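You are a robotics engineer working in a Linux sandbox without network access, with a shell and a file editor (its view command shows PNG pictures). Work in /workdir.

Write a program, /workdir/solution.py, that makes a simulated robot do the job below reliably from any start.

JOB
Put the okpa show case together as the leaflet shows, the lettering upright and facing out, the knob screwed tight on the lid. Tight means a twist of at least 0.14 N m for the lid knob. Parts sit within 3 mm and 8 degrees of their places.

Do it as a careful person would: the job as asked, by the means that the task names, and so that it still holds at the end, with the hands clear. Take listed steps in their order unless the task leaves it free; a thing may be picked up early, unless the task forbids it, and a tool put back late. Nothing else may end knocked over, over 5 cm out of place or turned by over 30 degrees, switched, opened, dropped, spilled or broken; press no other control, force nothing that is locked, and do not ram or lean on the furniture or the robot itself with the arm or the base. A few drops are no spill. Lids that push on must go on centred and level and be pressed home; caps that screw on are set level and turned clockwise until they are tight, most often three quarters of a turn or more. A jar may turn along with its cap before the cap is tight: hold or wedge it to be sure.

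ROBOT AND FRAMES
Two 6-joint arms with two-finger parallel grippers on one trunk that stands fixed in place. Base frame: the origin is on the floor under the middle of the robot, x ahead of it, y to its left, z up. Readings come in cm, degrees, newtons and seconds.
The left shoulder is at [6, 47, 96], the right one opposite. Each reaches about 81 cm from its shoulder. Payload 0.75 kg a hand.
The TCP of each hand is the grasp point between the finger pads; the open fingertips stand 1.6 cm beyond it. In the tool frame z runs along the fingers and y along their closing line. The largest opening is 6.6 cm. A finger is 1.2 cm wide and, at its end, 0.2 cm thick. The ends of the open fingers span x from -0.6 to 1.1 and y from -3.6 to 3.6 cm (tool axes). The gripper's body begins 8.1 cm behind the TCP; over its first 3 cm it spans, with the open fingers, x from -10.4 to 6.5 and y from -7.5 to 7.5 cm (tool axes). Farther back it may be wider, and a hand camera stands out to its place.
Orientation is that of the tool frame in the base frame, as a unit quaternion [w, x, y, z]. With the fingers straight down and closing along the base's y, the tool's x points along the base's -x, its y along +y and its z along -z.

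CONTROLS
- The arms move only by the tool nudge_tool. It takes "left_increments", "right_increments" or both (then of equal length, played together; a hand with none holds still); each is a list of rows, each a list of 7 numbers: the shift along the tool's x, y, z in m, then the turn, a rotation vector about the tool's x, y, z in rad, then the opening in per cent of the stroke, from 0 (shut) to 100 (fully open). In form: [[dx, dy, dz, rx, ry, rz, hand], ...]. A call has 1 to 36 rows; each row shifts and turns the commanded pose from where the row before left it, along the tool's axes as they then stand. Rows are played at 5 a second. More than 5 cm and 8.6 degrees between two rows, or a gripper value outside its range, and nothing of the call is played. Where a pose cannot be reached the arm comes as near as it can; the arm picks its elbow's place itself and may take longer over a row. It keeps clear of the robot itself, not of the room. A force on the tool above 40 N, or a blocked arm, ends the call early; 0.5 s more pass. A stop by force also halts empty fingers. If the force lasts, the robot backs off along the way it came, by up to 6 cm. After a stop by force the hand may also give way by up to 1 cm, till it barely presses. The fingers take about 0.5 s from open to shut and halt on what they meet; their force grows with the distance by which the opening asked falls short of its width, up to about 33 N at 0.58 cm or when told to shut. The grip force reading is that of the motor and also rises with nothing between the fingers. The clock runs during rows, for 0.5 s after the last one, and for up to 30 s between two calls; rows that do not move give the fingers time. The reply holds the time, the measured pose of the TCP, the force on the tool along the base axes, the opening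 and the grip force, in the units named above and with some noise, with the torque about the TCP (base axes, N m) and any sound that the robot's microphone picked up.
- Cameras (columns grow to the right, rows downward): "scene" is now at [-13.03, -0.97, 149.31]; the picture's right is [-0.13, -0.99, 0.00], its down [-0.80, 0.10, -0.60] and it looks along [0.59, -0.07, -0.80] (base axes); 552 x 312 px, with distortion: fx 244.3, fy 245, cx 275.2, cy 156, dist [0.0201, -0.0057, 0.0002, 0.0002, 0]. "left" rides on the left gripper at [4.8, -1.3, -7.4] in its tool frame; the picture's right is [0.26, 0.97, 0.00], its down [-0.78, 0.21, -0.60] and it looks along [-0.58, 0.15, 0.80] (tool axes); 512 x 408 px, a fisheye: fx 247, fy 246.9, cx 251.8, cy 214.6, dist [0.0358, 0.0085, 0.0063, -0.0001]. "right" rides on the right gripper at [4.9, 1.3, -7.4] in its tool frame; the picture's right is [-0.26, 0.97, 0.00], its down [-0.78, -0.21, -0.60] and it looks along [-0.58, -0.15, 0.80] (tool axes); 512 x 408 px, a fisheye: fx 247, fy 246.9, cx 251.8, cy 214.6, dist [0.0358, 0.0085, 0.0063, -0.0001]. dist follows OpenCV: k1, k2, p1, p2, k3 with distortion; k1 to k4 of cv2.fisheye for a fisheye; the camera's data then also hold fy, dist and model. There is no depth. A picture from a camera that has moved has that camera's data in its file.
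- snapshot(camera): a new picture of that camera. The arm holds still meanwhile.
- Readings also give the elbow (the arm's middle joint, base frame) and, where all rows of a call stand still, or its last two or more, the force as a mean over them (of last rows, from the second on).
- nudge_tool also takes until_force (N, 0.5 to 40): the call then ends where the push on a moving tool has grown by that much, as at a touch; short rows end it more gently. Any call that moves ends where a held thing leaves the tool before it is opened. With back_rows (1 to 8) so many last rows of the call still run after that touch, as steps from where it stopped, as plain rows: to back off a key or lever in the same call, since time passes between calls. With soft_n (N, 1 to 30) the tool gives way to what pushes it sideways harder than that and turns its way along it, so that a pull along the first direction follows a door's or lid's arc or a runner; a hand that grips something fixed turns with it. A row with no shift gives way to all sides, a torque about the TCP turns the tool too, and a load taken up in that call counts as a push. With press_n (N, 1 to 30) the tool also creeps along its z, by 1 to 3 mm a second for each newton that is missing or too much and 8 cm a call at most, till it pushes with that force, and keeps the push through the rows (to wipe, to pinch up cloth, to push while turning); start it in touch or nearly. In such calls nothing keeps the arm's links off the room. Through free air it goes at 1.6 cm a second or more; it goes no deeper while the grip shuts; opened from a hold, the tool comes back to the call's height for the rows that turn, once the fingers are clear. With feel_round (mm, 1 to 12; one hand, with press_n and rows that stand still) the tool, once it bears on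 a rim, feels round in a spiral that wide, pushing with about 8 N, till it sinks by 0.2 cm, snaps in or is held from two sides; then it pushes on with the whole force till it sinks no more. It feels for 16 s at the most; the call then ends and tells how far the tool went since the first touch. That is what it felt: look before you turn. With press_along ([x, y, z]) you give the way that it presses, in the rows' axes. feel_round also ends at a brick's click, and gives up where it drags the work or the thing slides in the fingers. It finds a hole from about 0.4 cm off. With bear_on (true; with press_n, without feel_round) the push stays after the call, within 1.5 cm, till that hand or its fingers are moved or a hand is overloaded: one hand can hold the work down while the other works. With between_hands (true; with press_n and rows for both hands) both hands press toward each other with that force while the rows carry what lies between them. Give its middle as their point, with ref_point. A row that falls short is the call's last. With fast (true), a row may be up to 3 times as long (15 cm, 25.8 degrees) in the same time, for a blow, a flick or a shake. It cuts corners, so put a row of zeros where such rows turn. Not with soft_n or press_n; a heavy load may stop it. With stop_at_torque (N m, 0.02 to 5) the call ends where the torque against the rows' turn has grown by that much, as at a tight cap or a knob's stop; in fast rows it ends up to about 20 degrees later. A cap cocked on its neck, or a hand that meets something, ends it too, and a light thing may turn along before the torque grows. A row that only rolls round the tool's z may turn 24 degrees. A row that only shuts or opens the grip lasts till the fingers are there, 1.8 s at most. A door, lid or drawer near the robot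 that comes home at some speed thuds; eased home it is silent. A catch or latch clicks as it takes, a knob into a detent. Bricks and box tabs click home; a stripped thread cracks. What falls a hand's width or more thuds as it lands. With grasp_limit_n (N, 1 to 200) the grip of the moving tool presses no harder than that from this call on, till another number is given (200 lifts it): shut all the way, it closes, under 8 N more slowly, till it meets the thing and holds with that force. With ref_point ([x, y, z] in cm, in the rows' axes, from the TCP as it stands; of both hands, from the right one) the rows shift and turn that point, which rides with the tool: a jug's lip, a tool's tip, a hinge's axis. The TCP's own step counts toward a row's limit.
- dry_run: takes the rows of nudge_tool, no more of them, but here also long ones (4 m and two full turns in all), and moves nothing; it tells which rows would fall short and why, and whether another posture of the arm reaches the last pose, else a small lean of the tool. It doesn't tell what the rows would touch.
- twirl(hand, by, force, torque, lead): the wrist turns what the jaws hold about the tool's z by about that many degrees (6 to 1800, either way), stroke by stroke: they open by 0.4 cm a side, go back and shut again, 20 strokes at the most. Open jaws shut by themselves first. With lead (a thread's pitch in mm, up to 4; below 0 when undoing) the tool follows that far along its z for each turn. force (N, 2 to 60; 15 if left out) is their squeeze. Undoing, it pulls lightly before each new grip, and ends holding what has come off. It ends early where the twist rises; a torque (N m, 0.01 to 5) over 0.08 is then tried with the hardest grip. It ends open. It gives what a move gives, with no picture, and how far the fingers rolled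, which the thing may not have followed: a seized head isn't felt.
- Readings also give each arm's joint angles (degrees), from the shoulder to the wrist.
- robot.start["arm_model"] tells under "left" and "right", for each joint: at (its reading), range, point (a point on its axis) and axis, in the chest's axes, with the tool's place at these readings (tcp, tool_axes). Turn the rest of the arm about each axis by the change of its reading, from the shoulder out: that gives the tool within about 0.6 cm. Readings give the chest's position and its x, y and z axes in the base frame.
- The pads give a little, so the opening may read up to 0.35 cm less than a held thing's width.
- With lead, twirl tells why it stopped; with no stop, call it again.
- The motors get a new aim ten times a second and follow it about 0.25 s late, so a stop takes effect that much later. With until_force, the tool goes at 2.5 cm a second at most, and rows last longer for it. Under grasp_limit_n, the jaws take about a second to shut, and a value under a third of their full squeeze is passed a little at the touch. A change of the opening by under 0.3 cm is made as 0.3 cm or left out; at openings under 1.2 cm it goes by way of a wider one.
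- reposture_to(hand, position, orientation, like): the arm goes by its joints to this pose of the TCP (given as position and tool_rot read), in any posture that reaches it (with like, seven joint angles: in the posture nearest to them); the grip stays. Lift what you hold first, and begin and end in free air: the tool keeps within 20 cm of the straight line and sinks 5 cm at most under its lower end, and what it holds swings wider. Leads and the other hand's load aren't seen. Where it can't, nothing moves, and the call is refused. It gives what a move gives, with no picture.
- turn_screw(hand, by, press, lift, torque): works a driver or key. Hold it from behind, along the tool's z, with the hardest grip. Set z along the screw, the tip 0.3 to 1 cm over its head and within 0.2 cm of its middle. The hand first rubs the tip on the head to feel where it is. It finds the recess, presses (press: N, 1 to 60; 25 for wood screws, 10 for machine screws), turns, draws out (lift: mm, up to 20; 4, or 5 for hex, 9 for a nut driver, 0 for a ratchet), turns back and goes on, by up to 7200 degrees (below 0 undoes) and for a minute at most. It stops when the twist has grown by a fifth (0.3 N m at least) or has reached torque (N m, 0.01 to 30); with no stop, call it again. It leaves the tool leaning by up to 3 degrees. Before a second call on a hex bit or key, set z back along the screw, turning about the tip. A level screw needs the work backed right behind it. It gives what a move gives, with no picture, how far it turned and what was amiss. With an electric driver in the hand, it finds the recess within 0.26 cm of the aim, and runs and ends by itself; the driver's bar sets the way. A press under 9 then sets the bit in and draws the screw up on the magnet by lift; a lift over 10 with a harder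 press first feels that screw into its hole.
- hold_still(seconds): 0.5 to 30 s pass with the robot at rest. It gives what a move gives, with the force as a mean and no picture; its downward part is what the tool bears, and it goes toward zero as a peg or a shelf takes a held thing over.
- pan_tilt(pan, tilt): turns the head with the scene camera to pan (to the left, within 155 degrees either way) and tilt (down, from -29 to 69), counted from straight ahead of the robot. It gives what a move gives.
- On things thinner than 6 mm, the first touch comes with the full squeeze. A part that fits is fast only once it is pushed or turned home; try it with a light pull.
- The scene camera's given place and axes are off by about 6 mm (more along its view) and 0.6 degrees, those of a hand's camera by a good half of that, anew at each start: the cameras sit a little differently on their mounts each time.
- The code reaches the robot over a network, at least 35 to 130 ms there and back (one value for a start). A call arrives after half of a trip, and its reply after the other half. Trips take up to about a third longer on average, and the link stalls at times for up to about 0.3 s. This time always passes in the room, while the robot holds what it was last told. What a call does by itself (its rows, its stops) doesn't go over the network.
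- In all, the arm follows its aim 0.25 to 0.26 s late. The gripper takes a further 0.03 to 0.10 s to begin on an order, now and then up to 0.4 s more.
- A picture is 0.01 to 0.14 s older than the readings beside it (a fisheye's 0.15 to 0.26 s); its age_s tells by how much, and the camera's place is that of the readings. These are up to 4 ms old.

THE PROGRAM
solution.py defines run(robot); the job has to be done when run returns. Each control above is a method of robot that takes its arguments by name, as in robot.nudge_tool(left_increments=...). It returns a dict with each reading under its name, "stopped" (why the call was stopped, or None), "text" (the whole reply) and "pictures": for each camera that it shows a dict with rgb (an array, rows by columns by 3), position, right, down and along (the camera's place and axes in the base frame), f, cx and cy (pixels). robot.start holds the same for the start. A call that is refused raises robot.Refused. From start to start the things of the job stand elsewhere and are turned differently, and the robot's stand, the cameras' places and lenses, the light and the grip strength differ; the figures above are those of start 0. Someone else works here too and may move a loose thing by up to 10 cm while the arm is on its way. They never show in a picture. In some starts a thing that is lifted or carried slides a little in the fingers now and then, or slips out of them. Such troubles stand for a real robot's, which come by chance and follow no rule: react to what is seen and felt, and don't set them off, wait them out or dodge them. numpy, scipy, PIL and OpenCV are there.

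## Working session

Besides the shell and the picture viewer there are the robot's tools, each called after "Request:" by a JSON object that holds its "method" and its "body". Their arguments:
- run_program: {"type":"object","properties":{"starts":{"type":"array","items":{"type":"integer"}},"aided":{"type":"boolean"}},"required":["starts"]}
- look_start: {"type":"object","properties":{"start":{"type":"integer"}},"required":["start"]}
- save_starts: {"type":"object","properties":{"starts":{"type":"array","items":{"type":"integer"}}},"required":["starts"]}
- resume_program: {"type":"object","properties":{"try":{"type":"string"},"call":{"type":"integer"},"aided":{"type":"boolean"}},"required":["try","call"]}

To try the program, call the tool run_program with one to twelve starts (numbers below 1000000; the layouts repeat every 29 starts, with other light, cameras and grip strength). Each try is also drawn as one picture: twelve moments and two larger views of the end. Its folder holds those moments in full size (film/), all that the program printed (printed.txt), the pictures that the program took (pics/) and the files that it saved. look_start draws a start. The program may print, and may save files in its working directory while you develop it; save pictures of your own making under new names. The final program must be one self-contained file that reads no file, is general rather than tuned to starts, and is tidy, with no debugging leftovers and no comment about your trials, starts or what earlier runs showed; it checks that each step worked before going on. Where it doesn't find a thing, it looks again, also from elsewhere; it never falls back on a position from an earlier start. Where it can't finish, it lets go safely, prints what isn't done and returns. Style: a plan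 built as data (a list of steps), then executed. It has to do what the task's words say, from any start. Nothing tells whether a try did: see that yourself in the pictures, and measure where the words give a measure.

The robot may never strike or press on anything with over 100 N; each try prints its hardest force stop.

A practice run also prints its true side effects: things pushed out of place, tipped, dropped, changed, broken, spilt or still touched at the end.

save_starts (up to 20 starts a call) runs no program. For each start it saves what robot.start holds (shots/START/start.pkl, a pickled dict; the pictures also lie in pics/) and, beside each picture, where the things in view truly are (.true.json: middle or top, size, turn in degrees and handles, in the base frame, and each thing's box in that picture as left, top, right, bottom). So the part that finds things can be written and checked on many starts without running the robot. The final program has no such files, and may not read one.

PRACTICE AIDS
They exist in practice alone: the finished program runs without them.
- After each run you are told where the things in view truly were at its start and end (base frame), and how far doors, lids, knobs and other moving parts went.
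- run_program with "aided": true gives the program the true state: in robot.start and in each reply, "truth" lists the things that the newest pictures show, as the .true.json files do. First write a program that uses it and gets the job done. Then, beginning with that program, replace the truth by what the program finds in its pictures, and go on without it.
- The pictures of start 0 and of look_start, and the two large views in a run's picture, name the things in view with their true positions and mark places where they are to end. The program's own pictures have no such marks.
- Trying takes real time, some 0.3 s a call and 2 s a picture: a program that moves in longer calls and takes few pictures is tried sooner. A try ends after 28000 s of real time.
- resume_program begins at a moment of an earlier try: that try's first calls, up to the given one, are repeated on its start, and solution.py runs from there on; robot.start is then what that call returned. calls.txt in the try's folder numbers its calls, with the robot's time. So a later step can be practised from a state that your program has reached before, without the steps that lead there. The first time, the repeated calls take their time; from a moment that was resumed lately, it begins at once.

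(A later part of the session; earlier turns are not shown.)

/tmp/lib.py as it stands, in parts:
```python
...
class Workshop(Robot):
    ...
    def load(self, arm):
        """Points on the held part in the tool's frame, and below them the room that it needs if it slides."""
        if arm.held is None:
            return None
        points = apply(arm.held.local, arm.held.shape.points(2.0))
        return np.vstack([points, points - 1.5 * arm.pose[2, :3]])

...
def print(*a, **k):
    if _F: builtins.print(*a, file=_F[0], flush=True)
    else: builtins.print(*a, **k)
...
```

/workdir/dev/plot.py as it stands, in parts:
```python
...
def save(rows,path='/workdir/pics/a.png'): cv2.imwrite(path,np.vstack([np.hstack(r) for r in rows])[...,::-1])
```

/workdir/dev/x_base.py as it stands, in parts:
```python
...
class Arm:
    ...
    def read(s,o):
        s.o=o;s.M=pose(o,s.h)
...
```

```bash
cd /workdir && cat src/c4_world.py; cat dev/re1.py; cat /tmp/a.py; cat dev/common.py
```

```text
# ----------------------------------------------------------------------------- estimate of the room

class Thing:
    """A frame that rides on its parent, with six entries in the world's covariance."""
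    stray = spread(0.3, 0.3, 0, 0, 0, 1)

    def __init__(self, world, name, parent, local, covariance, shape=None):
        self.world, self.name, self.parent, self.local, self.shape = world, name, parent, local, shape
        self.at, self.lost = world.enrol(self, covariance), False

    @property
    def present(self):
        return not self.lost and (self.parent is None or self.parent.present)

    @property
    def pose(self):
        return self.local if self.parent is None else self.parent.pose @ self.local

    def jacobian(self):
        out = np.zeros((6, len(self.world.covariance))) if self.parent is None else self.parent.jacobian()
        out[:, self.at] += adjoint(self.pose)
        return out

    def correct(self, change):
        self.local = self.local @ exp(change)

    @property
    def screens(self):
        return self.shape.screens if self.shape else []

    def solids(self):
        return [box_planes(*box) @ inv(self.pose) for box in self.screens] if self.present else []

    def guesses(self, share):
        """Other places on its parent to try when only this share of its edges is found where it should be."""
        return []


class Hand:
    """The true tool frame: the read joint angles plus lasting offsets and backlash."""
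    OFFSET, PLAY, PLAY_TRAVEL = 2.0, np.array([0.17, 0.08, 0.08, 0.15, 0.12, 0.2]), np.array([0.5, 10, 10, 1, 3, 0.5])
    stray = np.diag(np.radians(np.r_[np.zeros(6), 2.5 * PLAY]) ** 2)
    present = True

    def __init__(self, world, name, readings):
        self.world, self.name, self.side, self.shape = world, name, 1 if name == 'left' else -1, None
        self.base = Thing(world, name + ' base', None, shift(*shoulder(self.side)), spread(0.15, 0.15, 0.15, 0.15, 0.15, 0.15))
        self.at, self.joints = world.enrol(self, np.zeros((12, 12))), None
        self.forget()
        self.take(readings)

    def forget(self):
        self.errors = np.zeros(12)
        self.world.reset(self, np.diag(np.radians(np.r_[[self.OFFSET] * 6, self.PLAY]) ** 2))

    def take(self, readings):
        w, *xyz = readings[self.name + '_tool_rot']
        self.read = pose(Rotation.from_quat([*xyz, w]).as_matrix(), readings[self.name + '_position'])
        self.opening, self.twist = readings[self.name + '_opening'], -self.read[:3, 2] @ readings[self.name + '_ft_torque']
        self.force = np.array(readings[self.name + '_contact_force'])  # DEV
        joints = np.delete(np.array(readings[self.name + '_joint angles'], float), 2)
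        if self.joints is not None:
            self.slacken(np.maximum(np.abs(joints - self.joints) - 0.11, 0))
        self.joints = joints

    def slacken(self, travel):
        """Joints that have moved forget their backlash, and their offsets drift a little."""
        keep, covariance = np.r_[np.ones(6), np.exp(-travel / self.PLAY_TRAVEL)], self.world.covariance
        self.errors *= keep
        covariance[self.at] *= keep[:, None]
        covariance[:, self.at] *= keep
        covariance[self.at, self.at] += np.diag(np.radians(1) ** 2 * np.r_[0.015 ** 2 * travel, self.PLAY ** 2 * (1 - keep[6:] ** 2)])

    @property
    def offsets(self):
        return self.errors[:6] + self.errors[6:]

    @property
    def mount(self):
        return self.base.pose @ shift(*-shoulder(self.side))

    def frames(self, postures):
        """True poses of the links at these joint readings."""
        mount = self.mount
        return [mount @ link for link in links(postures + self.offsets, self.side)]

    @property
    def pose(self):
        return self.frames(self.joints)[-1] @ inv(forward(self.joints, self.side)) @ self.read

    def posture(self, tool):
        """Joint readings at which the tool truly has this pose."""
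        return inverse(inv(self.mount) @ tool, self.side) - self.offsets

    def jacobian(self):
        out = self.base.jacobian()
        out[:, self.at] = np.tile(screws(self.joints + self.offsets, self.side), 2)
        return out

    def correct(self, change):
        self.errors = self.errors + np.degrees(change)

    def solids(self):
        back, forearm = inv(self.pose), inv(self.frames(self.joints)[2])
        hulls = [ConvexHull(finger_corners(self.opening, side)).equations - [0, 0, 0, 0.1] for side in (1, -1)]
        hulls += [box_planes(*box) for box in BODY_BOXES]
        return [planes @ back for planes in hulls] + [box_planes(*block(17, 3.5, -3.5, 3.5, x=15)) @ forearm]


CONVINCING = 0.88


class World:
    """One Kalman filter over the arms' errors, the cameras' mounts and the poses of all things."""

    def __init__(self):
        self.members, self.covariance = [], np.zeros((0, 0))

    def enrol(self, member, covariance):
        at = slice(len(self.covariance), len(self.covariance) + len(covariance))
        self.covariance = np.pad(self.covariance, (0, len(covariance)))
        self.covariance[at, at] = covariance
        self.members.append(member)
        return at

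    def relation(self, frame, base):
        """Pose of a frame in another, and how it changes with the state."""
        return inv(base.pose) @ frame.pose, adjoint(inv(frame.pose)) @ (frame.jacobian() - base.jacobian())

    def doubt(self, frame, base, slack=0.0):
        jacobian = self.relation(frame, base)[1]
        return jacobian @ (self.covariance + slack) @ jacobian.T + spread(*[0.003] * 6)

    def slack(self, *members):
        """A covariance for what these members may have strayed unnoticed."""
        out = np.zeros_like(self.covariance)
        for member in filter(None, members):
            out[member.at, member.at] = member.stray
        return out

    def fuse(self, frame, base, measured, information, slope=np.zeros(6)):
        """Takes in a measured pose of a frame in another."""
        total = np.zeros(len(self.covariance))
        for _ in range(3):
            now, jacobian = self.relation(frame, base)
            gain = self.covariance @ jacobian.T @ np.linalg.inv(np.eye(6) + information @ jacobian @ self.covariance @ jacobian.T)
            change = gain @ (slope + information @ (jacobian @ total - log(inv(measured) @ now))) - total
            for member in self.members:
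                member.correct(change[member.at])
            total += change
        self.covariance -= gain @ information @ jacobian @ self.covariance
        self.covariance = (self.covariance + self.covariance.T) / 2

    def attach(self, thing, parent, axes=np.eye(4)):
        """From now on the thing rides on this parent, where it is; its own axes may be laid anew."""
        local, jacobian = self.relation(thing, parent)
        mapping = np.eye(len(self.covariance))
        mapping[thing.at] = adjoint(inv(axes)) @ jacobian
        self.covariance = mapping @ self.covariance @ mapping.T
        thing.parent, thing.local = parent, local @ axes

    def reset(self, member, covariance):
        self.covariance[member.at] = self.covariance[:, member.at] = 0
        self.covariance[member.at, member.at] = covariance

    def put(self, thing, parent, local, covariance):
        """Forgets where the thing was and starts from this guess."""
        self.reset(thing, covariance)
        thing.parent, thing.local, thing.lost = parent, local, False

    def loosen(self, thing, covariance):
        self.covariance[thing.at, thing.at] += covariance

    def solids(self, frame=np.eye(4), without=None):
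        """All that blocks the view, in a frame with this pose."""
        return [planes @ frame for member in self.members if member is not without for planes in member.solids()]

    def measure(self, picture, camera, thing, local, slack=0.0):
        """Matches the thing's edges in a picture, supposing it to be near this place on its parent."""
        at = thing.parent.pose @ local
        solids = self.solids(at, thing) + [box_planes(*box) for box in thing.shape.screens]
        return match(picture, thing.shape, inv(at) @ camera.pose, self.doubt(camera, thing, slack), solids)

    def observe(self, picture, camera, thing):
        """Refines the estimate with the thing's edges; where they fit badly, it looks wider and at other places."""
        best = self.measure(picture, camera, thing, thing.local)
        if best is not None:
            slack, bar, jump = self.slack(thing, camera.parent), best.evidence, None
            for local, penalty in [(thing.local, 3)] * int(best.share < CONVINCING) + [(guess, 6) for guess in thing.guesses(best.share)]:
                other = self.measure(picture, camera, thing, local, slack)
                if other is not None and other.good and other.share > thing.shape.share + 0.15 and other.evidence - penalty > bar:
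                    best, bar, jump = other, other.evidence - penalty, local
            if jump is not None:
                self.jumped(camera, thing, jump, best)  # DEV
                leap = log(inv(jump) @ thing.local)
                thing.local, self.covariance = jump, self.covariance + slack
                self.loosen(thing, np.outer(leap, leap) / 4)
        if best is not None and best.good:
            self.fuse(camera, thing, best.camera, best.information, best.slope)
        self.seen(picture, camera, thing, best)  # DEV
        return best is not None and best.good

    def in_view(self, picture, camera, thing):
        """How many points on the thing's edges this picture should show."""
        probe = probes(thing.shape, inv(thing.pose) @ camera.pose, picture, self.solids(thing.pose))
        return 0 if probe is None else len(probe.point)
exec(open('/workdir/dev/off.py').read())
import json
from PIL import Image
def pic(run,name):
    d=json.load(open(f'runs/{run}/pics/{name}.json'));d['rgb']=np.array(Image.open(f'runs/{run}/pics/{name}.png').convert('RGB'));return Picture(d)
exec(open('/workdir/dev/re1.py').read())
log=pickle.load(open('runs/037_start105/log.pkl','rb'))['log']
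lib.LINK=Fake(log[0][2]);lib.VERBOSE=0;World.seen=lambda s,p,c,t,r:print('   seen',t.name,r and ('%.2f'%r.share,r.good,r.found.sum()));World.jumped=lambda *a:None
for f in sorted(glob.glob('runs/036_start105/pics/*scene.png'))[2:6]:
    print(f)
    j=Assembler(lib.LINK);p=pic('036_start105',f.split('/')[-1][:-4])
    for a,c in zip(j.arms,(1,2)): a.take(log[2][2])
    j.world.put(j.scene_camera,None,p.given,spread(0.6, 0.6, 0.9, 0.6, 0.6, 0.6));j.snapshot=lambda arm=None:(p,j.scene_camera)
    j.search(None)
    print([(t.name,P6(t.pose)[[0,1,5]]) for t in (*j.boards,j.plinth,j.frame)])
def truths(o):
    out=[]
    for t in o.get('truth') or []:
        if 'size' in t and not any(u['name']==t['name'] and u['centre']==t['centre'] for u in out): out.append(t)
    return out
def aided_things(r):
    w=r.world;T=truths(r.link.start);table=Thing(w,'table',None,shift(0,0,74),spread(.001,.001,.05,.01,.01,.01))
    out={}
    def add(n,t,sh,yaw=0): out[n]=Thing(w,n,table,flat(*t['centre'][:2],t['foot_top_z'][0]-74,t['yaw']+yaw),spread(.05,.05,.05,.05,.05,.4),sh)
    g=lambda n:[t for t in T if t['name']==n]
    for n,k,sh in(('plinth','show case plinth',plinth_shape()),('frame','top frame',frame_shape()),('lid','show case lid',lid_shape()),('knob','lid knob',knob_shape()),('front','lettered pane',pane_shape(LONG_PANE)),('back','long plain pane',pane_shape(LONG_PANE))):
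        if g(k): add(n,g(k)[0],sh)
    for i,t in enumerate(sorted(g('corner post'),key=lambda t:t['centre'][1])): add(f'post{i}',t,post_shape())
    for i,t in enumerate(sorted(g('short pane'),key=lambda t:t['centre'][0])): add(f'short{i}',t,pane_shape(SHORT_PANE))
    out['table']=table
    return out
def jgo(r,arm,*tools):
    for t in tools: assert stretch(t,arm.side)<59.8,(stretch(t,arm.side),P6(t))
    r.follow({arm:paced([inverse(arm.read,arm.side)]+[arm.posture(t) for t in tools],arm.side)})
def at(x,y,z,az=0,tilt=0,roll=0): return shift(x,y,z)@pointing(az,tilt,roll)
def settle(r,arm,goal,n=3,tol=.12):
    for i in range(n):
        d=D6(goal,arm.pose)
        if np.linalg.norm(d[:3])<tol and np.linalg.norm(d[3:])<.6: break
        r.glide(arm,goal,.7)
    print('  settle',arm.name,i,D6(goal,arm.pose))
def r2(d): d=np.radians(d);return np.array([[np.cos(d),-np.sin(d)],[np.sin(d),np.cos(d)]])
def aided_init(j,T,tight=False):
    g=lambda n:[t for t in T if t['name']==n];w=j.world;cov=spread(.1,.1,.02,.03,.03,.6)
    ps=sorted(g('corner post'),key=lambda t:t['centre'][1]);ya=ps[0]['yaw']
    L=np.mean([p['centre'][:2] for p in ps],0)-r2(ya)@[12.55,1.5];w.put(j.boards[0],j.table,flat(*L,0,ya),cov)
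    p=g('lettered pane')[0];yb=p['yaw']+90;R=np.array(p['centre'][:2])-r2(yb)@[3.6,0];w.put(j.boards[1],j.table,flat(*R,0,yb),cov)
    for n,x in(('show case plinth',j.plinth),('top frame',j.frame),('show case lid',j.lid),('lid knob',j.knob)):
        t=g(n)[0];w.put(x,j.table,flat(*t['centre'][:2],t['foot_top_z'][0]-74,t['yaw']),cov)
    w.put(j.leaflet,j.table,flat((L[0]+R[0])/2+21,(L[1]+R[1])/2,0,0),cov)
def describe(t):
    if t is None: return 'NONE'
    def gs(h):
        g=h.grasp;return '%s tilt %.0f%s at %s c%.1f%s'%(h.arm.name[0],np.degrees(np.arccos(-g[2,2].clip(-1,1))),'^' if g[2,0]>.01 else '',np.round(g[:3,3],1),h.cost,' drop %.0f'%h.drop if h.drop else '')
    return '%-13s cost %.1f seat %s | '%(t.part.name,t.cost,None if t.seat is None else np.round(t.seat[:2,3],1))+gs(t.pick)+(' c%.1f d%.0f'%(t.place.cost,t.place.drop) if t.relay is None else ' => '+gs(t.place)+' via %s'%np.round(P6(t.relay)[[0,1,5]]))
def tr(link,part):
    T=[u for u in truths(link.last) if part.name.split()[-1] in u['name'] and 'board' not in u['name']]
    T=sorted(T,key=lambda u:np.linalg.norm(np.array(u['centre'][:2])-part.pose[:2,3]))[:1]
    return [{k:v for k,v in u.items() if k not in('box','size')} for u in T]
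def errs(j,T):
    out='';g=lambda n:[t for t in T if t['name']==n]
    for x,n,dy in((j.boards[0],'post board',90),(j.boards[1],'pane board',90),(j.plinth,'show case plinth',0),(j.frame,'top frame',0),(j.lid,'show case lid',0),(j.knob,'lid knob',None)):
        if not x.present: out+=' %s:LOST'%n.split()[-1][:3];continue
        if not g(n): continue
        t=g(n)[0];d=np.linalg.norm(x.pose[:2,3]-t['centre'][:2]);a=0 if dy is None else wrap(heading(x.pose)-t['yaw']-dy,180)
        out+=' %s %.1f,%.0f%s'%(n.replace('show case ','')[:3],d,a,' BAD' if d>2.5 or abs(a)>6 else '')
    return out
```

```bash
cd /workdir && cat dev/off.py; sed -n 1,183p src/c2_shapes.py; ls runs/036_start105/pics | head -20
```

```text
"""offline helpers: exec the development build and walk a log"""
import glob,pickle,sys,os
os.chdir('/workdir');sys.path.insert(0,'/workdir/dev')
_src=''.join(open(f).read() for f in sorted(glob.glob('src/c*.py'))+['dev/common.py','dev/tail.py'])
open('/tmp/lib.py','w').write(_src);sys.path.insert(0,'/tmp')
import lib
from lib import *
from builtins import print
from sheet import sheet
def load(run):
    return pickle.load(open(glob.glob(f'/workdir/runs/{int(run):03d}_*')[0]+'/log.pkl','rb'))['log']
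class Fake:
    Refused=Exception
    def __init__(s,start): s.start=start;s.log=[0]
def offline(log):
    lib.LINK=Fake(log[0][2]);lib.VERBOSE=0;World.seen=World.jumped=lambda *a:None
    return Robot(lib.LINK)
def overlay(pic,C,shape,solids=(),scale=2,box=None,col=(0,255,0),img=None,spacing=3):
    if img is None: img=cv2.resize(pic.rgb.astype(np.uint8),None,fx=scale,fy=scale,interpolation=cv2.INTER_CUBIC)
    p=probes(shape,C,pic,solids,spacing)
    if p is not None:
        for u in (pic.project(apply(inv(C),p.point))+.5)*scale-.5: cv2.circle(img,(int(u[0]+.5),int(u[1]+.5)),0 if scale<3 else 1,col,-1)
    return img
def dims(make,d,views,its=8,sd=.15,verbose=True):
    """views: (picture, C, cov, other solids)"""
    d=np.array(d,float);d0=d.copy()
    for it in range(its):
        H=np.eye(len(d))/sd**2;g=-(d-d0)/sd**2;sh=make(d);st=[];out=[]
        for pic,C,cov,sol in views:
            so=sol+[box_planes(*b) for b in sh.screens]
            m=match(pic,sh,C,cov,so)
            if m is None or m.found.sum()<10: out.append(None);continue
            out.append(m);p=m.probe;px,n,offs,G,L=scan(pic,m.camera,p,3);e,q=nearest_edges(offs,G,L)
            t=np.array([np.linalg.norm(x-sh.edges[k].start)/np.linalg.norm(sh.edges[k].end-sh.edges[k].start) for x,k in zip(p.point,p.edge)])
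            def pr(s,x):
                P=np.array([s.edges[k].start*(1-u)+s.edges[k].end*u for k,u in zip(p.edge,t)]);return (pic.project(apply(inv(m.camera@exp(x)),P))*n).sum(1)
            b=pr(sh,np.zeros(6));Jd=np.array([pr(make(d+1e-4*v),np.zeros(6))-b for v in np.eye(len(d))]).T/1e-4;Jc=np.array([pr(sh,1e-5*v)-b for v in np.eye(6)]).T/1e-5
            w=np.minimum(1,8/np.bincount(p.edge)[p.edge])*q**2/(1+(e/(1.5 if it<3 else .7))**2)**2/.3**2;pri=np.linalg.inv(cov)
            Hc=Jc.T@(Jc*w[:,None])+pri;Xc=Jc.T@(Jd*w[:,None])
            H+=Jd.T@(Jd*w[:,None])-Xc.T@np.linalg.solve(Hc,Xc);g+=Jd.T@(w*e)-Xc.T@np.linalg.solve(Hc,Jc.T@(w*e)-pri@log(inv(C)@m.camera))
            st.append((m.share,np.sqrt(np.mean(e[m.found]**2))))
        d=d+np.linalg.solve(H,g)
        if verbose and it in(0,its-2,its-1): print(np.round(d,3).tolist(),np.mean(st,0),len(st))
    print(' sd',np.round(np.sqrt(np.diag(np.linalg.inv(H))),3).tolist());return d,out

_logs={}
def state(run,n):
    """job, and the log of that run"""
    import io
    j=lib._U(open(f'/workdir/runs/{run}/state{n}.pkl','rb')).load()
    if run not in _logs: _logs[run]=pickle.load(open(f'/workdir/runs/{run}/log.pkl','rb'))['log']
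    lib.LINK=j.link=Fake(_logs[run][0][2]);return j,_logs[run]
def picture_at(log,n):
    while log[n][0]!='snapshot': n-=1
    c=log[n][1]['camera'];return Picture(log[n][2]['pictures'][c]),c
# ------------------------------------------------------------------------------------------ shapes

@dataclass
class Edge:
    """An edge between two faces, and how its inner side looks as an outline and with both faces in view."""
    start: np.ndarray
    end: np.ndarray
    normal: np.ndarray
    other: np.ndarray
    outline: str
    crease: str = 'crease'

    def moved(self, by):
        return Edge(*apply(by, [self.start, self.end]), *[by[:3, :3] @ n for n in (self.normal, self.other)], self.outline, self.crease)


@dataclass
class Shape:
    """Edges for the cameras, boxes (low and high corner) for collisions, and boxes that block the view.

    The shape counts as seen where this share of the points on its edges is found, and at least so many.
    """
    edges: list
    boxes: list
    screens: list | None = None
    share: float = 0.45
    least: int = 20

    def __post_init__(self):
        self.screens = self.boxes if self.screens is None else self.screens

    @cached_property
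    def columns(self):
        return [np.array(column) for column in zip(*map(astuple, self.edges))]

    def points(self, spacing=1.5):
        return np.vstack([box_points(low, high, spacing) for low, high in self.boxes])


def box_points(low, high, spacing):
    points = grid(*[np.linspace(a, b, int(np.ceil((b - a) / spacing)) + 1) for a, b in zip(low, high)])
    return points[(np.isclose(points, low) | np.isclose(points, high)).any(1)]


def oblong(half_x, half_y, x=0.0, y=0.0):
    return [(x + half_x, y + half_y), (x - half_x, y + half_y), (x - half_x, y - half_y), (x + half_x, y - half_y)]


def block(half_x, half_y, bottom, top, x=0.0, y=0.0):
    return np.array([x - half_x, y - half_y, bottom]), np.array([x + half_x, y + half_y, top])


def prism(outline, bottom, top, cue, which='top bottom sides'):
    """Edges of an upright prism; a clockwise outline gives those of a hole."""
    outline = np.array(outline, float)
    normals = [unit(np.array([dy, -dx, 0])) for dx, dy in np.roll(outline, -1, 0) - outline]
    edges = []
    for i, (a, b) in enumerate(zip(outline, np.roll(outline, -1, 0))):
        if 'top' in which:
            edges.append(Edge(np.r_[a, top], np.r_[b, top], Z, normals[i], cue))
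        if 'bottom' in which:
            edges.append(Edge(np.r_[a, bottom], np.r_[b, bottom], -Z, normals[i], cue))
        if 'sides' in which and np.cross(normals[i - 1], normals[i])[2] > 0:
            edges.append(Edge(np.r_[a, bottom], np.r_[a, top], normals[i - 1], normals[i], cue))
    return edges


def mark(outline, height, cue):
    return [Edge(e.start, e.end, Z, Z, cue, cue) for e in prism(outline, height, height, cue, 'top')]


def lathe(profile, cue, count=12):
    """Edges of a turned body, from its radius at each height; only its outline is looked for."""
    rings = np.array([np.c_[circle(radius, count), np.full(count, height)] for radius, height in profile])
    faces = unit(np.cross(np.roll(rings[:-1], -1, 1) - rings[:-1], rings[1:] - rings[:-1]))
    faces = np.concatenate([np.tile(-Z, (1, count, 1)), faces, np.tile(Z, (1, count, 1))])
    return ([Edge(ring[i - 1], ring[i], faces[k, i - 1], faces[k + 1, i - 1], cue, '') for k, ring in enumerate(rings) for i in range(count)]
            + [Edge(rings[k, i], rings[k + 1, i], faces[k + 1, i - 1], faces[k + 1, i], cue, '')
               for k in range(len(rings) - 1) for i in range(count)])


def circle(radius, count):
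    angles = 2 * np.pi * np.arange(count) / count
    return np.c_[np.cos(angles), np.sin(angles)] * radius


CORNERS = ((1, 1), (-1, 1), (-1, -1), (1, -1))
CASE_HALF, SOCKET_AT = (13.0, 9.5), np.array([11.5, 8.0])
PLINTH_TOP, SOCKET_DEPTH, SOCKET_HALF = 2.6, 2.0, 1.05
POST_HALF, POST_LENGTH, GROOVE_HALF, GROOVE_DEPTH, BEVEL = 1.0, 15.5, 0.2, 0.5, (0.15, 0.3)
POST_FLIP = shift(z=POST_LENGTH) @ turn('z', 90) @ turn('x', 180)
PANE_HEIGHT, PANE_HALF, LONG_PANE, SHORT_PANE = 12.6, 0.15, 10.9, 7.4
FRAME_HEIGHT, FRAME_INNER, FRAME_SOCKET = 1.8, (10.0, 6.5), 0.8
LID_HALF, LID_PLATE, LID_PLUG, BOSS_RADIUS, BOSS_TOP, STUD_TOP = (11.18, 7.68), (0.7, 1.3), (9.9, 6.4), 1.3, 2.7, 3.8
KNOB_RADIUS, KNOB_HEIGHT, STUD_RADIUS, THREAD_START = 1.65, 2.4, 0.29, 3.1
BOARD_HALF, BOARD_TOP, RACK_TOP = (16.0, 14.0), 0.9, 2.7
POST_RACK = block(2.3, 11.5, BOARD_TOP, RACK_TOP, 12.55, 1.5)
POST_STANDS = [flat(12.55, y, BOARD_TOP, yaw) for y, yaw in ((-7.5, 0), (-1.5, 180), (4.5, -90), (10.5, 90))]
SLOTS, SLOT_HALF, COMB_AT, COMB_HALF, COMB_TOP = (3.62, 7.32, 11.02, 14.72), 0.22, 5.0, 0.78, 3.14
PANE_STANDS = [flat(x, 0, BOARD_TOP, -90) for x in SLOTS]
LEAFLET, LEAFLET_LEAN = (42.0, 31.0), 38.0


def plinth_shape():
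    edges = prism(oblong(*CASE_HALF), 0, PLINTH_TOP, 'blue') + mark(oblong(10, 6.5), PLINTH_TOP + 0.08, '-blue')
    for corner in CORNERS:
        edges += mark(oblong(SOCKET_HALF, SOCKET_HALF, *SOCKET_AT * corner), PLINTH_TOP, '-light')
    return Shape(edges, [block(*CASE_HALF, 0, PLINTH_TOP)])


def post_shape():
    """The grooves face +x and +y; the ends are bevelled and the grooves flare there."""
    (inset, rise), a, g, d = BEVEL, POST_HALF, GROOVE_HALF, POST_HALF - GROOVE_DEPTH

    def outline(a, g):
        return [(-a, -a), (a, -a), (a, -g), (d, -g), (d, g), (a, g), (a, a), (g, a), (g, d), (-g, d), (-g, a), (-a, a)]

    edges = prism(outline(a, g), rise, POST_LENGTH - rise, 'any', 'sides')
    for end, up, which in ((0, -1, 'bottom'), (POST_LENGTH, 1, 'top')):
        level = end - up * rise
        for outer, inner in zip(prism(outline(a, g), level, level, 'any', which), prism(outline(a - inset, g + inset), end, end, 'any', which)):
            if outer.start @ outer.other > d + 0.1:
                bevel = unit(outer.other * rise + inner.normal * inset)
                edges += [Edge(inner.start, inner.end, inner.normal, bevel, 'any'), Edge(outer.start, outer.end, outer.other, bevel, 'any')]
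    cores = [((-a, -a), (d, d)), ((d, -a), (a, -g)), ((-a, d), (-g, a)), ((g, g), (a, a))]
    return Shape(edges, [block(a, a, 0, POST_LENGTH)], [(np.r_[low, rise], np.r_[high, POST_LENGTH - rise]) for low, high in cores])


def pane_shape(half_length):
    edges = [replace(edge, crease='') for edge in prism(oblong(half_length, PANE_HALF), 0, PANE_HEIGHT, 'glass')]
    return Shape(edges, [block(half_length, PANE_HALF, 0, PANE_HEIGHT)], [], 0.25, 10)


def frame_shape():
    (a, b), (c, d) = CASE_HALF, FRAME_INNER
    edges = prism(oblong(a, b), 0, FRAME_HEIGHT, 'blue') + prism(oblong(c, d)[::-1], 0, FRAME_HEIGHT, 'blue')
    return Shape(edges, [block((a - c) / 2, b, 0, FRAME_HEIGHT, x=s * (a + c) / 2) for s in (1, -1)]
                 + [block(a, (b - d) / 2, 0, FRAME_HEIGHT, y=s * (b + d) / 2) for s in (1, -1)])


def lid_shape():
    edges = prism(oblong(*LID_HALF), *LID_PLATE, 'light') + lathe([(BOSS_RADIUS, LID_PLATE[1]), (BOSS_RADIUS, BOSS_TOP)], 'any')
    return Shape(edges + lathe([(STUD_RADIUS, BOSS_TOP), (STUD_RADIUS, STUD_TOP)], 'any', 6),
                 [block(*LID_HALF, *LID_PLATE), block(*LID_PLUG, 0, LID_PLATE[0]), block(0.85, 0.85, LID_PLATE[1], BOSS_TOP)])


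def knob_shape():
    profile = [(KNOB_RADIUS - 0.02, 0), (KNOB_RADIUS, KNOB_HEIGHT - 0.24), (KNOB_RADIUS - 0.2, KNOB_HEIGHT)]
    return Shape(lathe(profile, 'red'), [block(1.3, 1.3, 0, KNOB_HEIGHT)], [block(1, 1, 0, KNOB_HEIGHT)], least=10)


def post_board_shape():
    return Shape(prism(oblong(*BOARD_HALF), 0, BOARD_TOP, 'wood'), [block(*BOARD_HALF, 0, BOARD_TOP), POST_RACK])


def pane_board_shape():
    """The panes stand in the slots of two combs."""
    plate, edges = block(*BOARD_HALF, 0, BOARD_TOP), prism(oblong(*BOARD_HALF), 0, BOARD_TOP, 'wood')
    teeth = [((b - a) / 2 - SLOT_HALF, (a + b) / 2, y) for a, b in zip(SLOTS, SLOTS[1:]) for y in (COMB_AT, -COMB_AT)]
    for half, x, y in teeth:
        edges += prism(oblong(half, COMB_HALF, x, y), BOARD_TOP, COMB_TOP, 'any', 'top sides')
    return Shape(edges, [plate] + [block(np.ptp(SLOTS) / 2 + 1.6, COMB_HALF, BOARD_TOP, COMB_TOP, np.mean(SLOTS), y) for y in (COMB_AT, -COMB_AT)],
                 [plate] + [block(half, COMB_HALF, BOARD_TOP, COMB_TOP, x, y) for half, x, y in teeth])


def leaflet_shape():
    """It leans back from its foot; the boxes are steps behind its face."""
    run, rise = LEAFLET[1] / 12 * np.array([np.sin(np.radians(LEAFLET_LEAN)), np.cos(np.radians(LEAFLET_LEAN))])
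    return Shape([], [block(run, LEAFLET[0] / 2, 0, (i + 1) * rise, (i + 1.5) * run) for i in range(12)], [])


def finger_corners(opening, side):
    """Corners of the hull of one finger, in the tool frame."""
    sections = [(1.56, (-0.13, 0.83), (0.0, 0.23)), (-4.5, (-2.3, 2.7), (0.4, 2.9)), (-8.1, (-2.6, 2.7), (0.4, 3.6))]
    return np.array([(x, side * (y + opening / 2), z) for z, xs, ys in sections for x in xs for y in ys])


PAD = np.array([[0.35, 0, -0.5], [0.35, 0, 0.4], [0.35, 0, 1.3]])
CAMERA_BOX = block(2.0, 2.6, -11.0, -6.6, x=4.8)
BODY_BOXES = [block(2.8, 7.5, -11.0, -8.1), block(3.9, 2.6, -15.2, -9.8, x=-6.7), block(4.0, 4.0, -22.0, -11.0)]
GRIPPER_BOXES = [CAMERA_BOX, *BODY_BOXES]


000_left.json
000_left.png
000_right.json
000_right.png
000_scene.json
000_scene.png
006_scene.json
006_scene.png
007_scene.json
007_scene.png
008_left.json
008_left.png
011_left.json
011_left.png
012_right.json
012_right.png
015_right.json
015_right.png
018_left.json
018_left.png
```

```bash
cd /workdir && cat src/c3_vision.py; cat src/c5_arm.py
```

```text
# ------------------------------------------------------------------------------------------ vision

class Picture:
    def __init__(self, data):
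        self.rgb = np.asarray(data['rgb'], np.float32)
        self.focal, self.centre = np.array([data['f'], data.get('fy', data['f'])]), np.array([data['cx'], data['cy']])
        self.dist, self.fisheye = np.r_[data.get('dist', []), np.zeros(5)], data.get('model') == 'fisheye'
        axes = np.array([data['right'], data['down'], data['along']]).T
        self.given = pose(Rotation.from_matrix(axes).as_matrix(), data['position'])
        self.grain = np.percentile(np.linalg.norm(gaussian_filter1d(cv2.blur(self.rgb, (1, 5))[::8], 0.6, axis=1, order=1), axis=2), 25) * 1.25

    def project(self, points):
        """Pixels of points given in the camera's frame."""
        k, xy = self.dist, points[..., :2]
        if self.fisheye:
            radius = np.linalg.norm(xy, axis=-1, keepdims=True) + 1e-9
            t = np.minimum(np.arctan2(radius, points[..., 2:]), 1.6)
            return xy / radius * t * (1 + k[0] * t ** 2 + k[1] * t ** 4 + k[2] * t ** 6 + k[3] * t ** 8) * self.focal + self.centre
        xy = xy / np.maximum(points[..., 2:], 1e-3)
        r2 = np.minimum((xy ** 2).sum(-1, keepdims=True), 3)
        return xy * (1 + k[0] * r2 + k[1] * r2 ** 2) * self.focal + self.centre

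    def contains(self, pixels, border=5):
        inside = ((pixels > border) & (pixels < np.array(self.rgb.shape[1::-1]) - 1 - border)).all(-1)
        return inside & (np.linalg.norm(pixels - self.centre, axis=-1) < 277 - border) if self.fisheye else inside

    def colours(self, pixels):
        pixels = pixels.astype(np.float32)
        return np.maximum(cv2.remap(self.rgb, pixels[..., 0], pixels[..., 1], cv2.INTER_CUBIC, borderMode=cv2.BORDER_REPLICATE), 0)


def cues(rgb):
    red, green, blue = np.moveaxis(rgb, -1, 0)
    total = red + green + blue + 30
    return {'blue': (blue - red) / total * 4, 'wood': (red - blue) / total * 7, 'red': (red - green) / total * 3,
            'light': np.log(total) * 2.5}


def glass_edges(colour):
    """How much each step along lines of colours is like that onto a clear, faintly green pane: strength and likeness."""
    light, green = colour.mean(-1), colour[..., 1] - colour[..., 0]
    steps = 6.5 * gaussian_filter1d(np.stack([light / 5, green]), 2.4, axis=2, order=1)
    light = gaussian_filter1d(light, 2.4, axis=1)
    due = np.stack([(105 - light) * 0.3 / 5, 0.08 * light + 1])
    size = np.linalg.norm(due, axis=0)
    strength = (steps * due).sum(0) / size ** 2
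    stray = np.linalg.norm(steps - np.clip(strength, 0, 1.9) * due, axis=0) / size
    return strength, np.clip(1.5 * strength - 0.3, 0, 0.9) / (1 + maximum_filter1d(stray, 7, axis=1) ** 4)


def box_planes(low, high):
    return np.r_[np.c_[np.eye(3), -high], np.c_[-np.eye(3), low]]


def hidden(points, eye, solids):
    """Which points lie behind one of the convex solids (planes with outward normals)."""
    out = np.zeros(len(points), bool)
    for planes in solids:
        near, far = points @ planes[:, :3].T + planes[:, 3] + 0.03, planes[:, :3] @ eye + planes[:, 3] + 0.03
        crossing = near / np.where(near == far, 1e-9, near - far)
        enter, leave = np.where(near > far, crossing, 0).max(1), np.where(near <= far, crossing, 1).min(1)
        out |= np.maximum(enter, 0) < np.minimum(leave, 1)
    return out


@dataclass
class Probes:
    """Points on the visible edges of a shape, with the edge's direction and its inner side."""
    point: np.ndarray
    along: np.ndarray
    inward: np.ndarray
    cue: np.ndarray
    edge: np.ndarray


def probes(shape, camera, picture, solids, spacing=4.0):
    """The camera's pose and the solids are given in the shape's frame."""
    start, end, normal, other, outline, crease = shape.columns
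    eye, to_camera, along = camera[:3, 3], inv(camera), unit(end - start)
    sight = unit(np.cross(along, np.cross(eye - start, along)))
    (averted, facing), drawn = np.sort([dot(sight, normal), dot(sight, other)], 0), dot(normal, other) > 0.999
    cue, inward = np.where(averted > 0, crease, outline), np.where(drawn[:, None], np.cross(normal, along), -normal - other)
    edgewise = (cue == 'glass') & (np.abs(unit(eye - (start + end) / 2)[:, 1]) < 0.3)
    pixels = picture.project(apply(to_camera, np.linspace(start, end, 40, axis=1)))
    lengths = np.cumsum(np.linalg.norm(np.diff(pixels, axis=1, prepend=pixels[:, :1]), axis=2), 1)
    margin = np.where(crease == '', 1, 3)
    span = lengths[:, -1] - 2 * margin
    counts = np.minimum(span // spacing + 1, 40).astype(int) * ((facing > 0.1 * drawn) & (cue != '') & ~edgewise & (span > 0))
    edge = np.repeat(np.arange(len(counts)), counts)
    places = [np.interp(margin[i] + span[i] * (np.arange(n) + 0.5) / n, lengths[i], np.linspace(0, 1, 40)) for i, n in enumerate(counts) if n]
    point = start[edge] + np.concatenate([[], *places])[:, None] * (end - start)[edge]
    seen = picture.contains(picture.project(apply(to_camera, point))) & ~hidden(point, eye, solids)
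    return Probes(point[seen], *[column[edge[seen]] for column in (along, inward, cue)], edge[seen]) if seen.sum() >= shape.least else None


def scan(picture, camera, probe, width):
    """Looks across each probe: pixel, normal, offsets, gradient in linear light, and likeness to the edge."""
    to_camera = inv(camera)
    pixel, ahead, inside = (picture.project(apply(to_camera, probe.point + 0.01 * d)) for d in (0, probe.along, probe.inward))
    tangent = unit(ahead - pixel)
    normal = tangent[:, ::-1] * [1, -1]
    normal *= np.where(((inside - pixel) * normal).sum(1) < 0, -1, 1)[:, None]
    offsets = np.arange(-width - 4, width + 4.1, 0.5)
    line = pixel[:, None] + normal[:, None] * offsets[:, None]
    colour = np.mean([picture.colours(line + tangent[:, None] * k) for k in range(-2, 3)], 0)
    contrast, gradient = (np.linalg.norm(gaussian_filter1d(c, 1.2, axis=1, order=1), axis=2) for c in (colour, colour ** 2))
    contrast = np.maximum(contrast - picture.grain, 0)
    likeness = contrast / (contrast + 2.5) * picture.contains(line, 1)
    maps = cues(colour)
    for cue in set(probe.cue) - {'any'}:
        rows = probe.cue == cue
        if cue == 'crease':
            likeness[rows] *= 0.5
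        elif cue == 'glass':
            wide = np.mean([picture.colours(line[rows] + tangent[rows, None] * k) for k in range(-4, 5)], 0)
            gradient[rows], likeness[rows] = glass_edges(wide)
            likeness[rows] *= picture.contains(line[rows], 1)
        else:
            level = maps[cue.strip('-')][rows] * (-1 if cue[0] == '-' else 1)
            likeness[rows] *= np.clip(2 * (np.roll(level, -5, 1) - np.roll(level, 5, 1)) - 0.2, 0, 1)
    return pixel, normal, offsets[8:-8], gradient[:, 8:-8], likeness[:, 8:-8]


def nearest_edges(offsets, gradient, likeness):
    """For each probe the offset of the best edge near it, to a fraction of a pixel, and its likeness."""
    rows = np.arange(len(gradient))
    likeness = likeness * (gradient >= np.roll(gradient, 1, 1)) * (gradient >= np.roll(gradient, -1, 1))
    likeness[:, [0, -1]] = 0
    at = np.clip((likeness * np.exp(-0.5 * (offsets / 1.5) ** 2)).argmax(1), 1, len(offsets) - 2)
    before, top, after = (gradient[rows, at + k] for k in (-1, 0, 1))
    return offsets[at] + np.clip(0.25 * (before - after) / np.minimum(before - 2 * top + after, -1e-6), -0.5, 0.5), likeness[rows, at]


@dataclass
class Match:
    """Camera pose in a shape's frame as its edges give it, with the information and the share of edges found."""
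    camera: np.ndarray
    information: np.ndarray
    slope: np.ndarray
    share: float
    good: bool
    evidence: float
    probe: Probes  # DEV
    found: np.ndarray  # DEV


def match(picture, shape, guess, covariance, solids):
    """Fits a shape to a picture: a random search within the covariance, then robust least squares."""
    random, prior, change = np.random.default_rng(0), np.linalg.inv(covariance), np.zeros(6)
    width = None
    for _ in range(8):
        camera = guess @ exp(change)
        probe = probes(shape, camera, picture, solids)
        if probe is None:
            return None
        base = picture.project(apply(inv(camera), probe.point))
        motion = np.stack([picture.project(apply(inv(guess @ exp(change + 1e-4 * d)), probe.point)) - base for d in np.eye(6)], -1) / 1e-4
        if width is None:
            doubt = np.percentile(np.sqrt(np.einsum('nij,jk,nik->n', motion, covariance, motion)), 75)
            width, scope = float(np.clip(np.ceil(2.5 * doubt), 4, 32)), 1.0
        pixel, normal, offsets, gradient, likeness = scan(picture, camera, probe, width)
        jacobian, rows = np.einsum('ni,nij->nj', normal, motion), np.arange(len(pixel))
        weight = np.minimum(1, 5 / np.bincount(probe.edge)[probe.edge])
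        if width >= 4:
            mean, scatter = np.zeros(6), covariance * scope ** 2 * 1.5
            for blur in width / np.array([5, 7, 10, 14, 20]):
                score = gaussian_filter1d(maximum_filter1d(likeness ** 2, 2 * int(blur) + 1, axis=1), 2 * blur, axis=1, mode='constant')
                trials = random.multivariate_normal(mean, scatter, 1200, method='eigh', check_valid='ignore')
                columns = np.clip(np.rint(2 * (trials @ jacobian.T + width)).astype(int), 0, len(offsets) - 1)
                total = score[rows, columns] @ np.sqrt(weight) - 0.25 * np.einsum('ni,ij,nj->n', trials + change, prior, trials + change)
                best = trials[np.argsort(-total)[:50]]
                mean, scatter = best.mean(0), np.cov(best.T) * 1.5
            change, width, scope = change + mean, (np.ceil(width * 0.45) if width > 9 else 3.0), scope * 0.45
            continue
        (offset, quality), step = nearest_edges(offsets, gradient, likeness), np.zeros(6)
        for _ in range(8):
            trust = weight * quality ** 2 * (quality > 0.12) / (1 + ((offset - jacobian @ step) / (0.3 * width)) ** 2) ** 2 / 0.35 ** 2
            information = jacobian.T @ (jacobian * trust[:, None])
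            step = np.linalg.solve(information + prior, jacobian.T @ (trust * offset) - prior @ change)
        change, width = change + step, width - 0.5
        if width < 2:
            break
    residual = offset - jacobian @ step
    found = (quality > 0.2) & (np.abs(residual) < 1)
    good = found.mean() >= shape.share and found.sum() >= shape.least
    return Match(guess @ exp(change), information, jacobian.T @ (trust * residual), found.mean(), good, weight @ (found - shape.share)
                 , probe, found  # DEV
                 )


def grooves(picture, camera, solids):
    """Votes for a post's +x and +y faces bearing its grooves, and not their opposites: a groove is darker than its face."""
    votes, eye = np.zeros(4), camera[:3, 3]
    for i, face in enumerate(turn('z', np.arange(0, 360, 90))):
        points = apply(face, grid([POST_HALF], [-0.55, 0, 0.55], np.linspace(1, POST_LENGTH - 1, 40)))
        pixels = picture.project(apply(inv(camera), points))
        clear = (picture.contains(pixels) & ~hidden(points, eye, solids)).reshape(3, -1).all(0)
        if clear.sum() > 8 and unit(apply(inv(face), eye)[:2] - [POST_HALF, 0])[0] > 0.35:
            light = picture.colours(pixels.reshape(3, -1, 2))[:, clear].sum(2) + 1
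            votes[i] = np.sign(0.9 - np.median(light[1] / light[::2].mean(0)))
    return votes[:2] - votes[2:]


def pin_down(shape, views, at, covariance):
    """Fits a post to several views (picture, camera pose, solids) in turn; returns the evidence, the pose and the grooves' votes."""
    evidence, votes = 0.0, np.zeros(2)
    for picture, camera, solids in views:
        eye, solids = inv(at) @ camera, [planes @ at for planes in solids]
        fit = match(picture, shape, eye, seen_from(inv(eye), covariance), solids + [box_planes(*box) for box in shape.screens])
        if fit is not None:
            at, carry = camera @ inv(fit.camera), adjoint(inv(fit.camera))
            covariance = np.linalg.inv(np.linalg.inv(covariance) + carry.T @ fit.information @ carry) + spread(0.1, 0.1, 0.1, 0.3, 0.3, 0.3)
            evidence, votes = evidence + fit.evidence, votes + grooves(picture, fit.camera, solids)
        if evidence < -3:
            break
    return evidence + votes.sum(), at, votes


# ------------------------------------------------------------------------------------------ motion

STROKE = 6.61


class Arm(Hand):
    """Commands one arm.  The rows are relative, so the arm keeps its own account of the commanded pose."""
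    WEIGHTS = ((1, (3, 0, 18), 7.8), (2, (15, 0, 0), 5.9), (6, (0, 0, -14), 9.8))
    SOFTNESS = np.array([0, 0.165, 0.15, 1.0, 0.7, 0])
    FRICTION, LOAD_FRICTION = np.array([0.25, 0.22, 0.47, 0.12, 0.14, 0.3]), np.array([0, 0.07, 0, 0, 0, 0])

    def __init__(self, world, name, start):
        super().__init__(world, name, start)
        self.mounting = inv(self.read) @ Picture(start['pictures'][name]).given
        self.camera = Thing(world, name + ' camera', self, self.mounting, spread(0.25, 0.25, 0.35, 0.25, 0.25, 0.25))
        self.bias, self.grip, self.held = np.zeros(6), 100.0, None
        self.anchor()

    def gravity(self, posture):
        """Torque of the arm's weight on each joint, in N m."""
        frames, twists = links(posture, self.side), screws(posture, self.side)
        return sum(weight / 100 * (twists[2] + np.cross(twists[3:].T, apply(frames[link], point))[:, 2]) * (np.arange(6) <= link)
                   for link, point, weight in self.WEIGHTS)

    def anchor(self):
        self.aim = forward(self.joints + self.bias + self.SOFTNESS * self.gravity(self.joints), self.side)

    def rows(self, aims):
        changes = [log(inv(before) @ aim).round(7) for before, aim in zip([self.aim] + aims, aims)]
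        return [[*map(float, change[:3] / 100), *map(float, change[3:]), float(self.grip)] for change in changes]

    def aims(self, postures):
        """Commanded poses that make up for sag and friction along these postures."""
        out, last, drag = [], inverse(self.read, self.side), np.zeros(6)
        for posture in postures:
            torque = self.gravity(posture)
            friction = self.FRICTION + self.LOAD_FRICTION * np.abs(torque)
            drag, last = np.clip(drag + 8 * (posture - last), -friction, friction), posture
            out.append(forward(posture + self.bias + self.SOFTNESS * torque + drag, self.side))
        return between(self.aim, out[0], 4.5, 8) + out[1:]

    def learn(self, postures):
        """After a move through free air, takes a share of what each joint fell short by for a lasting bias."""
        short = np.clip(wrap(postures[-1] - inverse(self.read, self.side)), -3, 3)
        self.bias = np.clip(self.bias + np.interp(np.ptp(postures, axis=0).max(), (0, 10), (0.3, 0.5)) * short, -4, 4)

    def roll(self, posture):
        """The last joint's angle, counted about the tool's z."""
        return -self.side * posture[5]

    def line(self, goal, step=1.0, angle=3.0):
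        """Postures on the straight way to a true tool pose."""
        return [self.posture(tool) for tool in between(self.pose, goal, step, angle)]


class Robot:
    """The two arms and three cameras, and the world as they know it."""

    def __init__(self, link):
        self.link, self.world = link, World()
        self.arms = [Arm(self.world, name, link.start) for name in ('left', 'right')]
        self.left, self.right = self.arms
        self.scene_camera = Thing(self.world, 'scene camera', None, np.eye(4), np.zeros((6, 6)))

    def take(self, reply):
        for arm in self.arms:
            arm.take(reply)
        return reply

    def play(self, aims, **limits):
        """Plays commanded poses, given by arm; returns why the motion ended early, if it did."""
        count = max(map(len, aims.values())) + 1
        aims = {arm: list(poses) + [poses[-1]] * (count - len(poses)) for arm, poses in aims.items()}
        for first in range(0, count, 36):
            batch = {arm: poses[first:first + 36] for arm, poses in aims.items()}
            reply = self.take(self.link.nudge_tool(**{arm.name + '_increments': arm.rows(poses) for arm, poses in batch.items()}, **limits))
            for arm, poses in batch.items():
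                arm.aim = poses[-1]
            reason = reply['stopped'] or ('out of reach' if 'out of reach' in reply['text'] else None)
            if reason:
                for arm in aims:
                    arm.anchor()
                return reason
        return None

    def follow(self, paths):
        """Moves arms through free air along postures."""
        reason = self.play({arm: arm.aims(postures) for arm, postures in paths.items()})
        if reason:
            raise Trouble(f'the arm stopped on its way: {reason}')
        for arm, postures in paths.items():
            arm.learn(postures)

    def glide(self, arm, goal, step=1.0):
        self.follow({arm: arm.line(goal, step, 3 * step)})

    def reach(self, arm, goal):
        """Glides to a true tool pose close to things, and makes sure that nothing held the hand back."""
        self.glide(arm, goal, 0.8)
        if apart(arm.pose, goal)[0] > 1.2:
            raise Trouble(f'the {arm.name} hand meets something on its way')

    def settle(self, arm, goal):
        """Reaches for a true tool pose, and again while the arm comes to rest beside it."""
        for _ in range(4):
            distance, angle = apart(arm.pose, goal)
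            if distance < 0.2 and angle < 1.2:
                break
            self.reach(arm, goal)

    def press(self, arm, goal, step=0.4):
        """A straight move that may meet something."""
        self.play({arm: arm.aims(arm.line(goal, step, 2))})

    def roll(self, arm, degrees, step, **limits):
        """Turns the last joint alone; returns why it ended early, if it did."""
        angles = np.linspace(0, degrees, int(abs(degrees) / step) + 2)[1:]
        return self.play({arm: [*arm.aim @ turn('z', np.r_[angles, degrees, degrees])]}, **limits)

    def set_grip(self, arm, width, **limits):
        arm.grip = float(np.clip(100 * width / STROKE, 0, 100))
        self.play({arm: [arm.aim]}, **limits)

    def snapshot(self, arm=None):
        """A new picture of an arm's camera, or of the scene camera, and that camera."""
        name = 'scene' if arm is None else arm.name
        return Picture(self.link.snapshot(camera=name)['pictures'][name]), self.scene_camera if arm is None else arm.camera

    def turn_head(self, pan, tilt):
        self.take(self.link.pan_tilt(pan=pan, tilt=tilt))
        self.take(self.link.hold_still(seconds=1))
        self.world.put(self.scene_camera, None, self.snapshot()[0].given, spread(0.6, 0.6, 0.9, 0.6, 0.6, 0.6))


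def paced(waypoints, side, step=3.5, angle=7.0):
    """Postures along straight joint moves, one a row, with a gentle start and end."""
    fine = np.vstack([np.linspace(a, b, 60) for a, b in zip(waypoints, waypoints[1:])])
    tools = forward(fine, side)
    moves = np.linalg.norm(np.diff(tools[:, :3, 3], axis=0), axis=1)
    turns = np.degrees((Rotation.from_matrix(tools[:-1, :3, :3]).inv() * Rotation.from_matrix(tools[1:, :3, :3])).magnitude())
    time = np.r_[0, np.cumsum(np.max([moves / step, turns / angle, np.abs(np.diff(fine, axis=0)).max(1) / 9], 0) + 1e-9)]
    count = int(time[-1]) + 3
    speed = np.minimum(1, np.minimum(np.arange(1, count + 1), np.arange(count, 0, -1)) / 3)
    return [np.array([np.interp(t, time, joint) for joint in fine.T]) for t in np.cumsum(speed) / speed.sum() * time[-1]]
```

```bash
cd /workdir && export OMP_NUM_THREADS=1 && cat > /tmp/b.py <<'EOF'
exec(open('/workdir/dev/re1.py').read())
S=pickle.load(open('dev/scenes.pkl','rb'))
print(len(S),S[0][0],S[0][1],[ (t['name'],t['centre'],t.get('yaw')) for t in S[0][3]])
ims=[]
for r,s,p,T in S:
    if s in (105,18,47,76): ims.append(cv2.resize(np.asarray(p['rgb'],np.uint8),None,fx=1.5,fy=1.5,interpolation=cv2.INTER_CUBIC));print(r,s)
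while len(ims)<4: ims.append(ims[0])
Image.fromarray(np.vstack([np.hstack(ims[:2]),np.hstack(ims[2:4])])).save('pics/a.png')
EOF
python3 /tmp/b.py
```

```text
111 037_start105 105 [('show case plinth', [49.2, -6.7, 75.3], -177.0), ('corner post', [60.5, 32.4, 82.6], 89.0), ('corner post', [60.4, 26.4, 82.6], -91.0), ('corner post', [60.4, 20.4, 82.6], 179.0), ('corner post', [60.3, 14.4, 82.6], -1.0), ('top frame', [42.4, 22.1, 75.8], -91.0), ('lettered pane', [51.3, -38.8, 81.2], -100.0), ('short pane', [54.9, -39.4, 81.2], -100.0), ('short pane', [58.6, -40.1, 81.2], -100.0), ('long plain pane', [62.2, -40.7, 81.2], -100.0), ('show case lid', [38.9, -37.9, 76.8], 77.0), ('lid knob', [55.0, 11.7, 76.1], 82.0)]
037_start105 105
036_start105 105
032_start76 76
026_start47 47
024_start18 18
```

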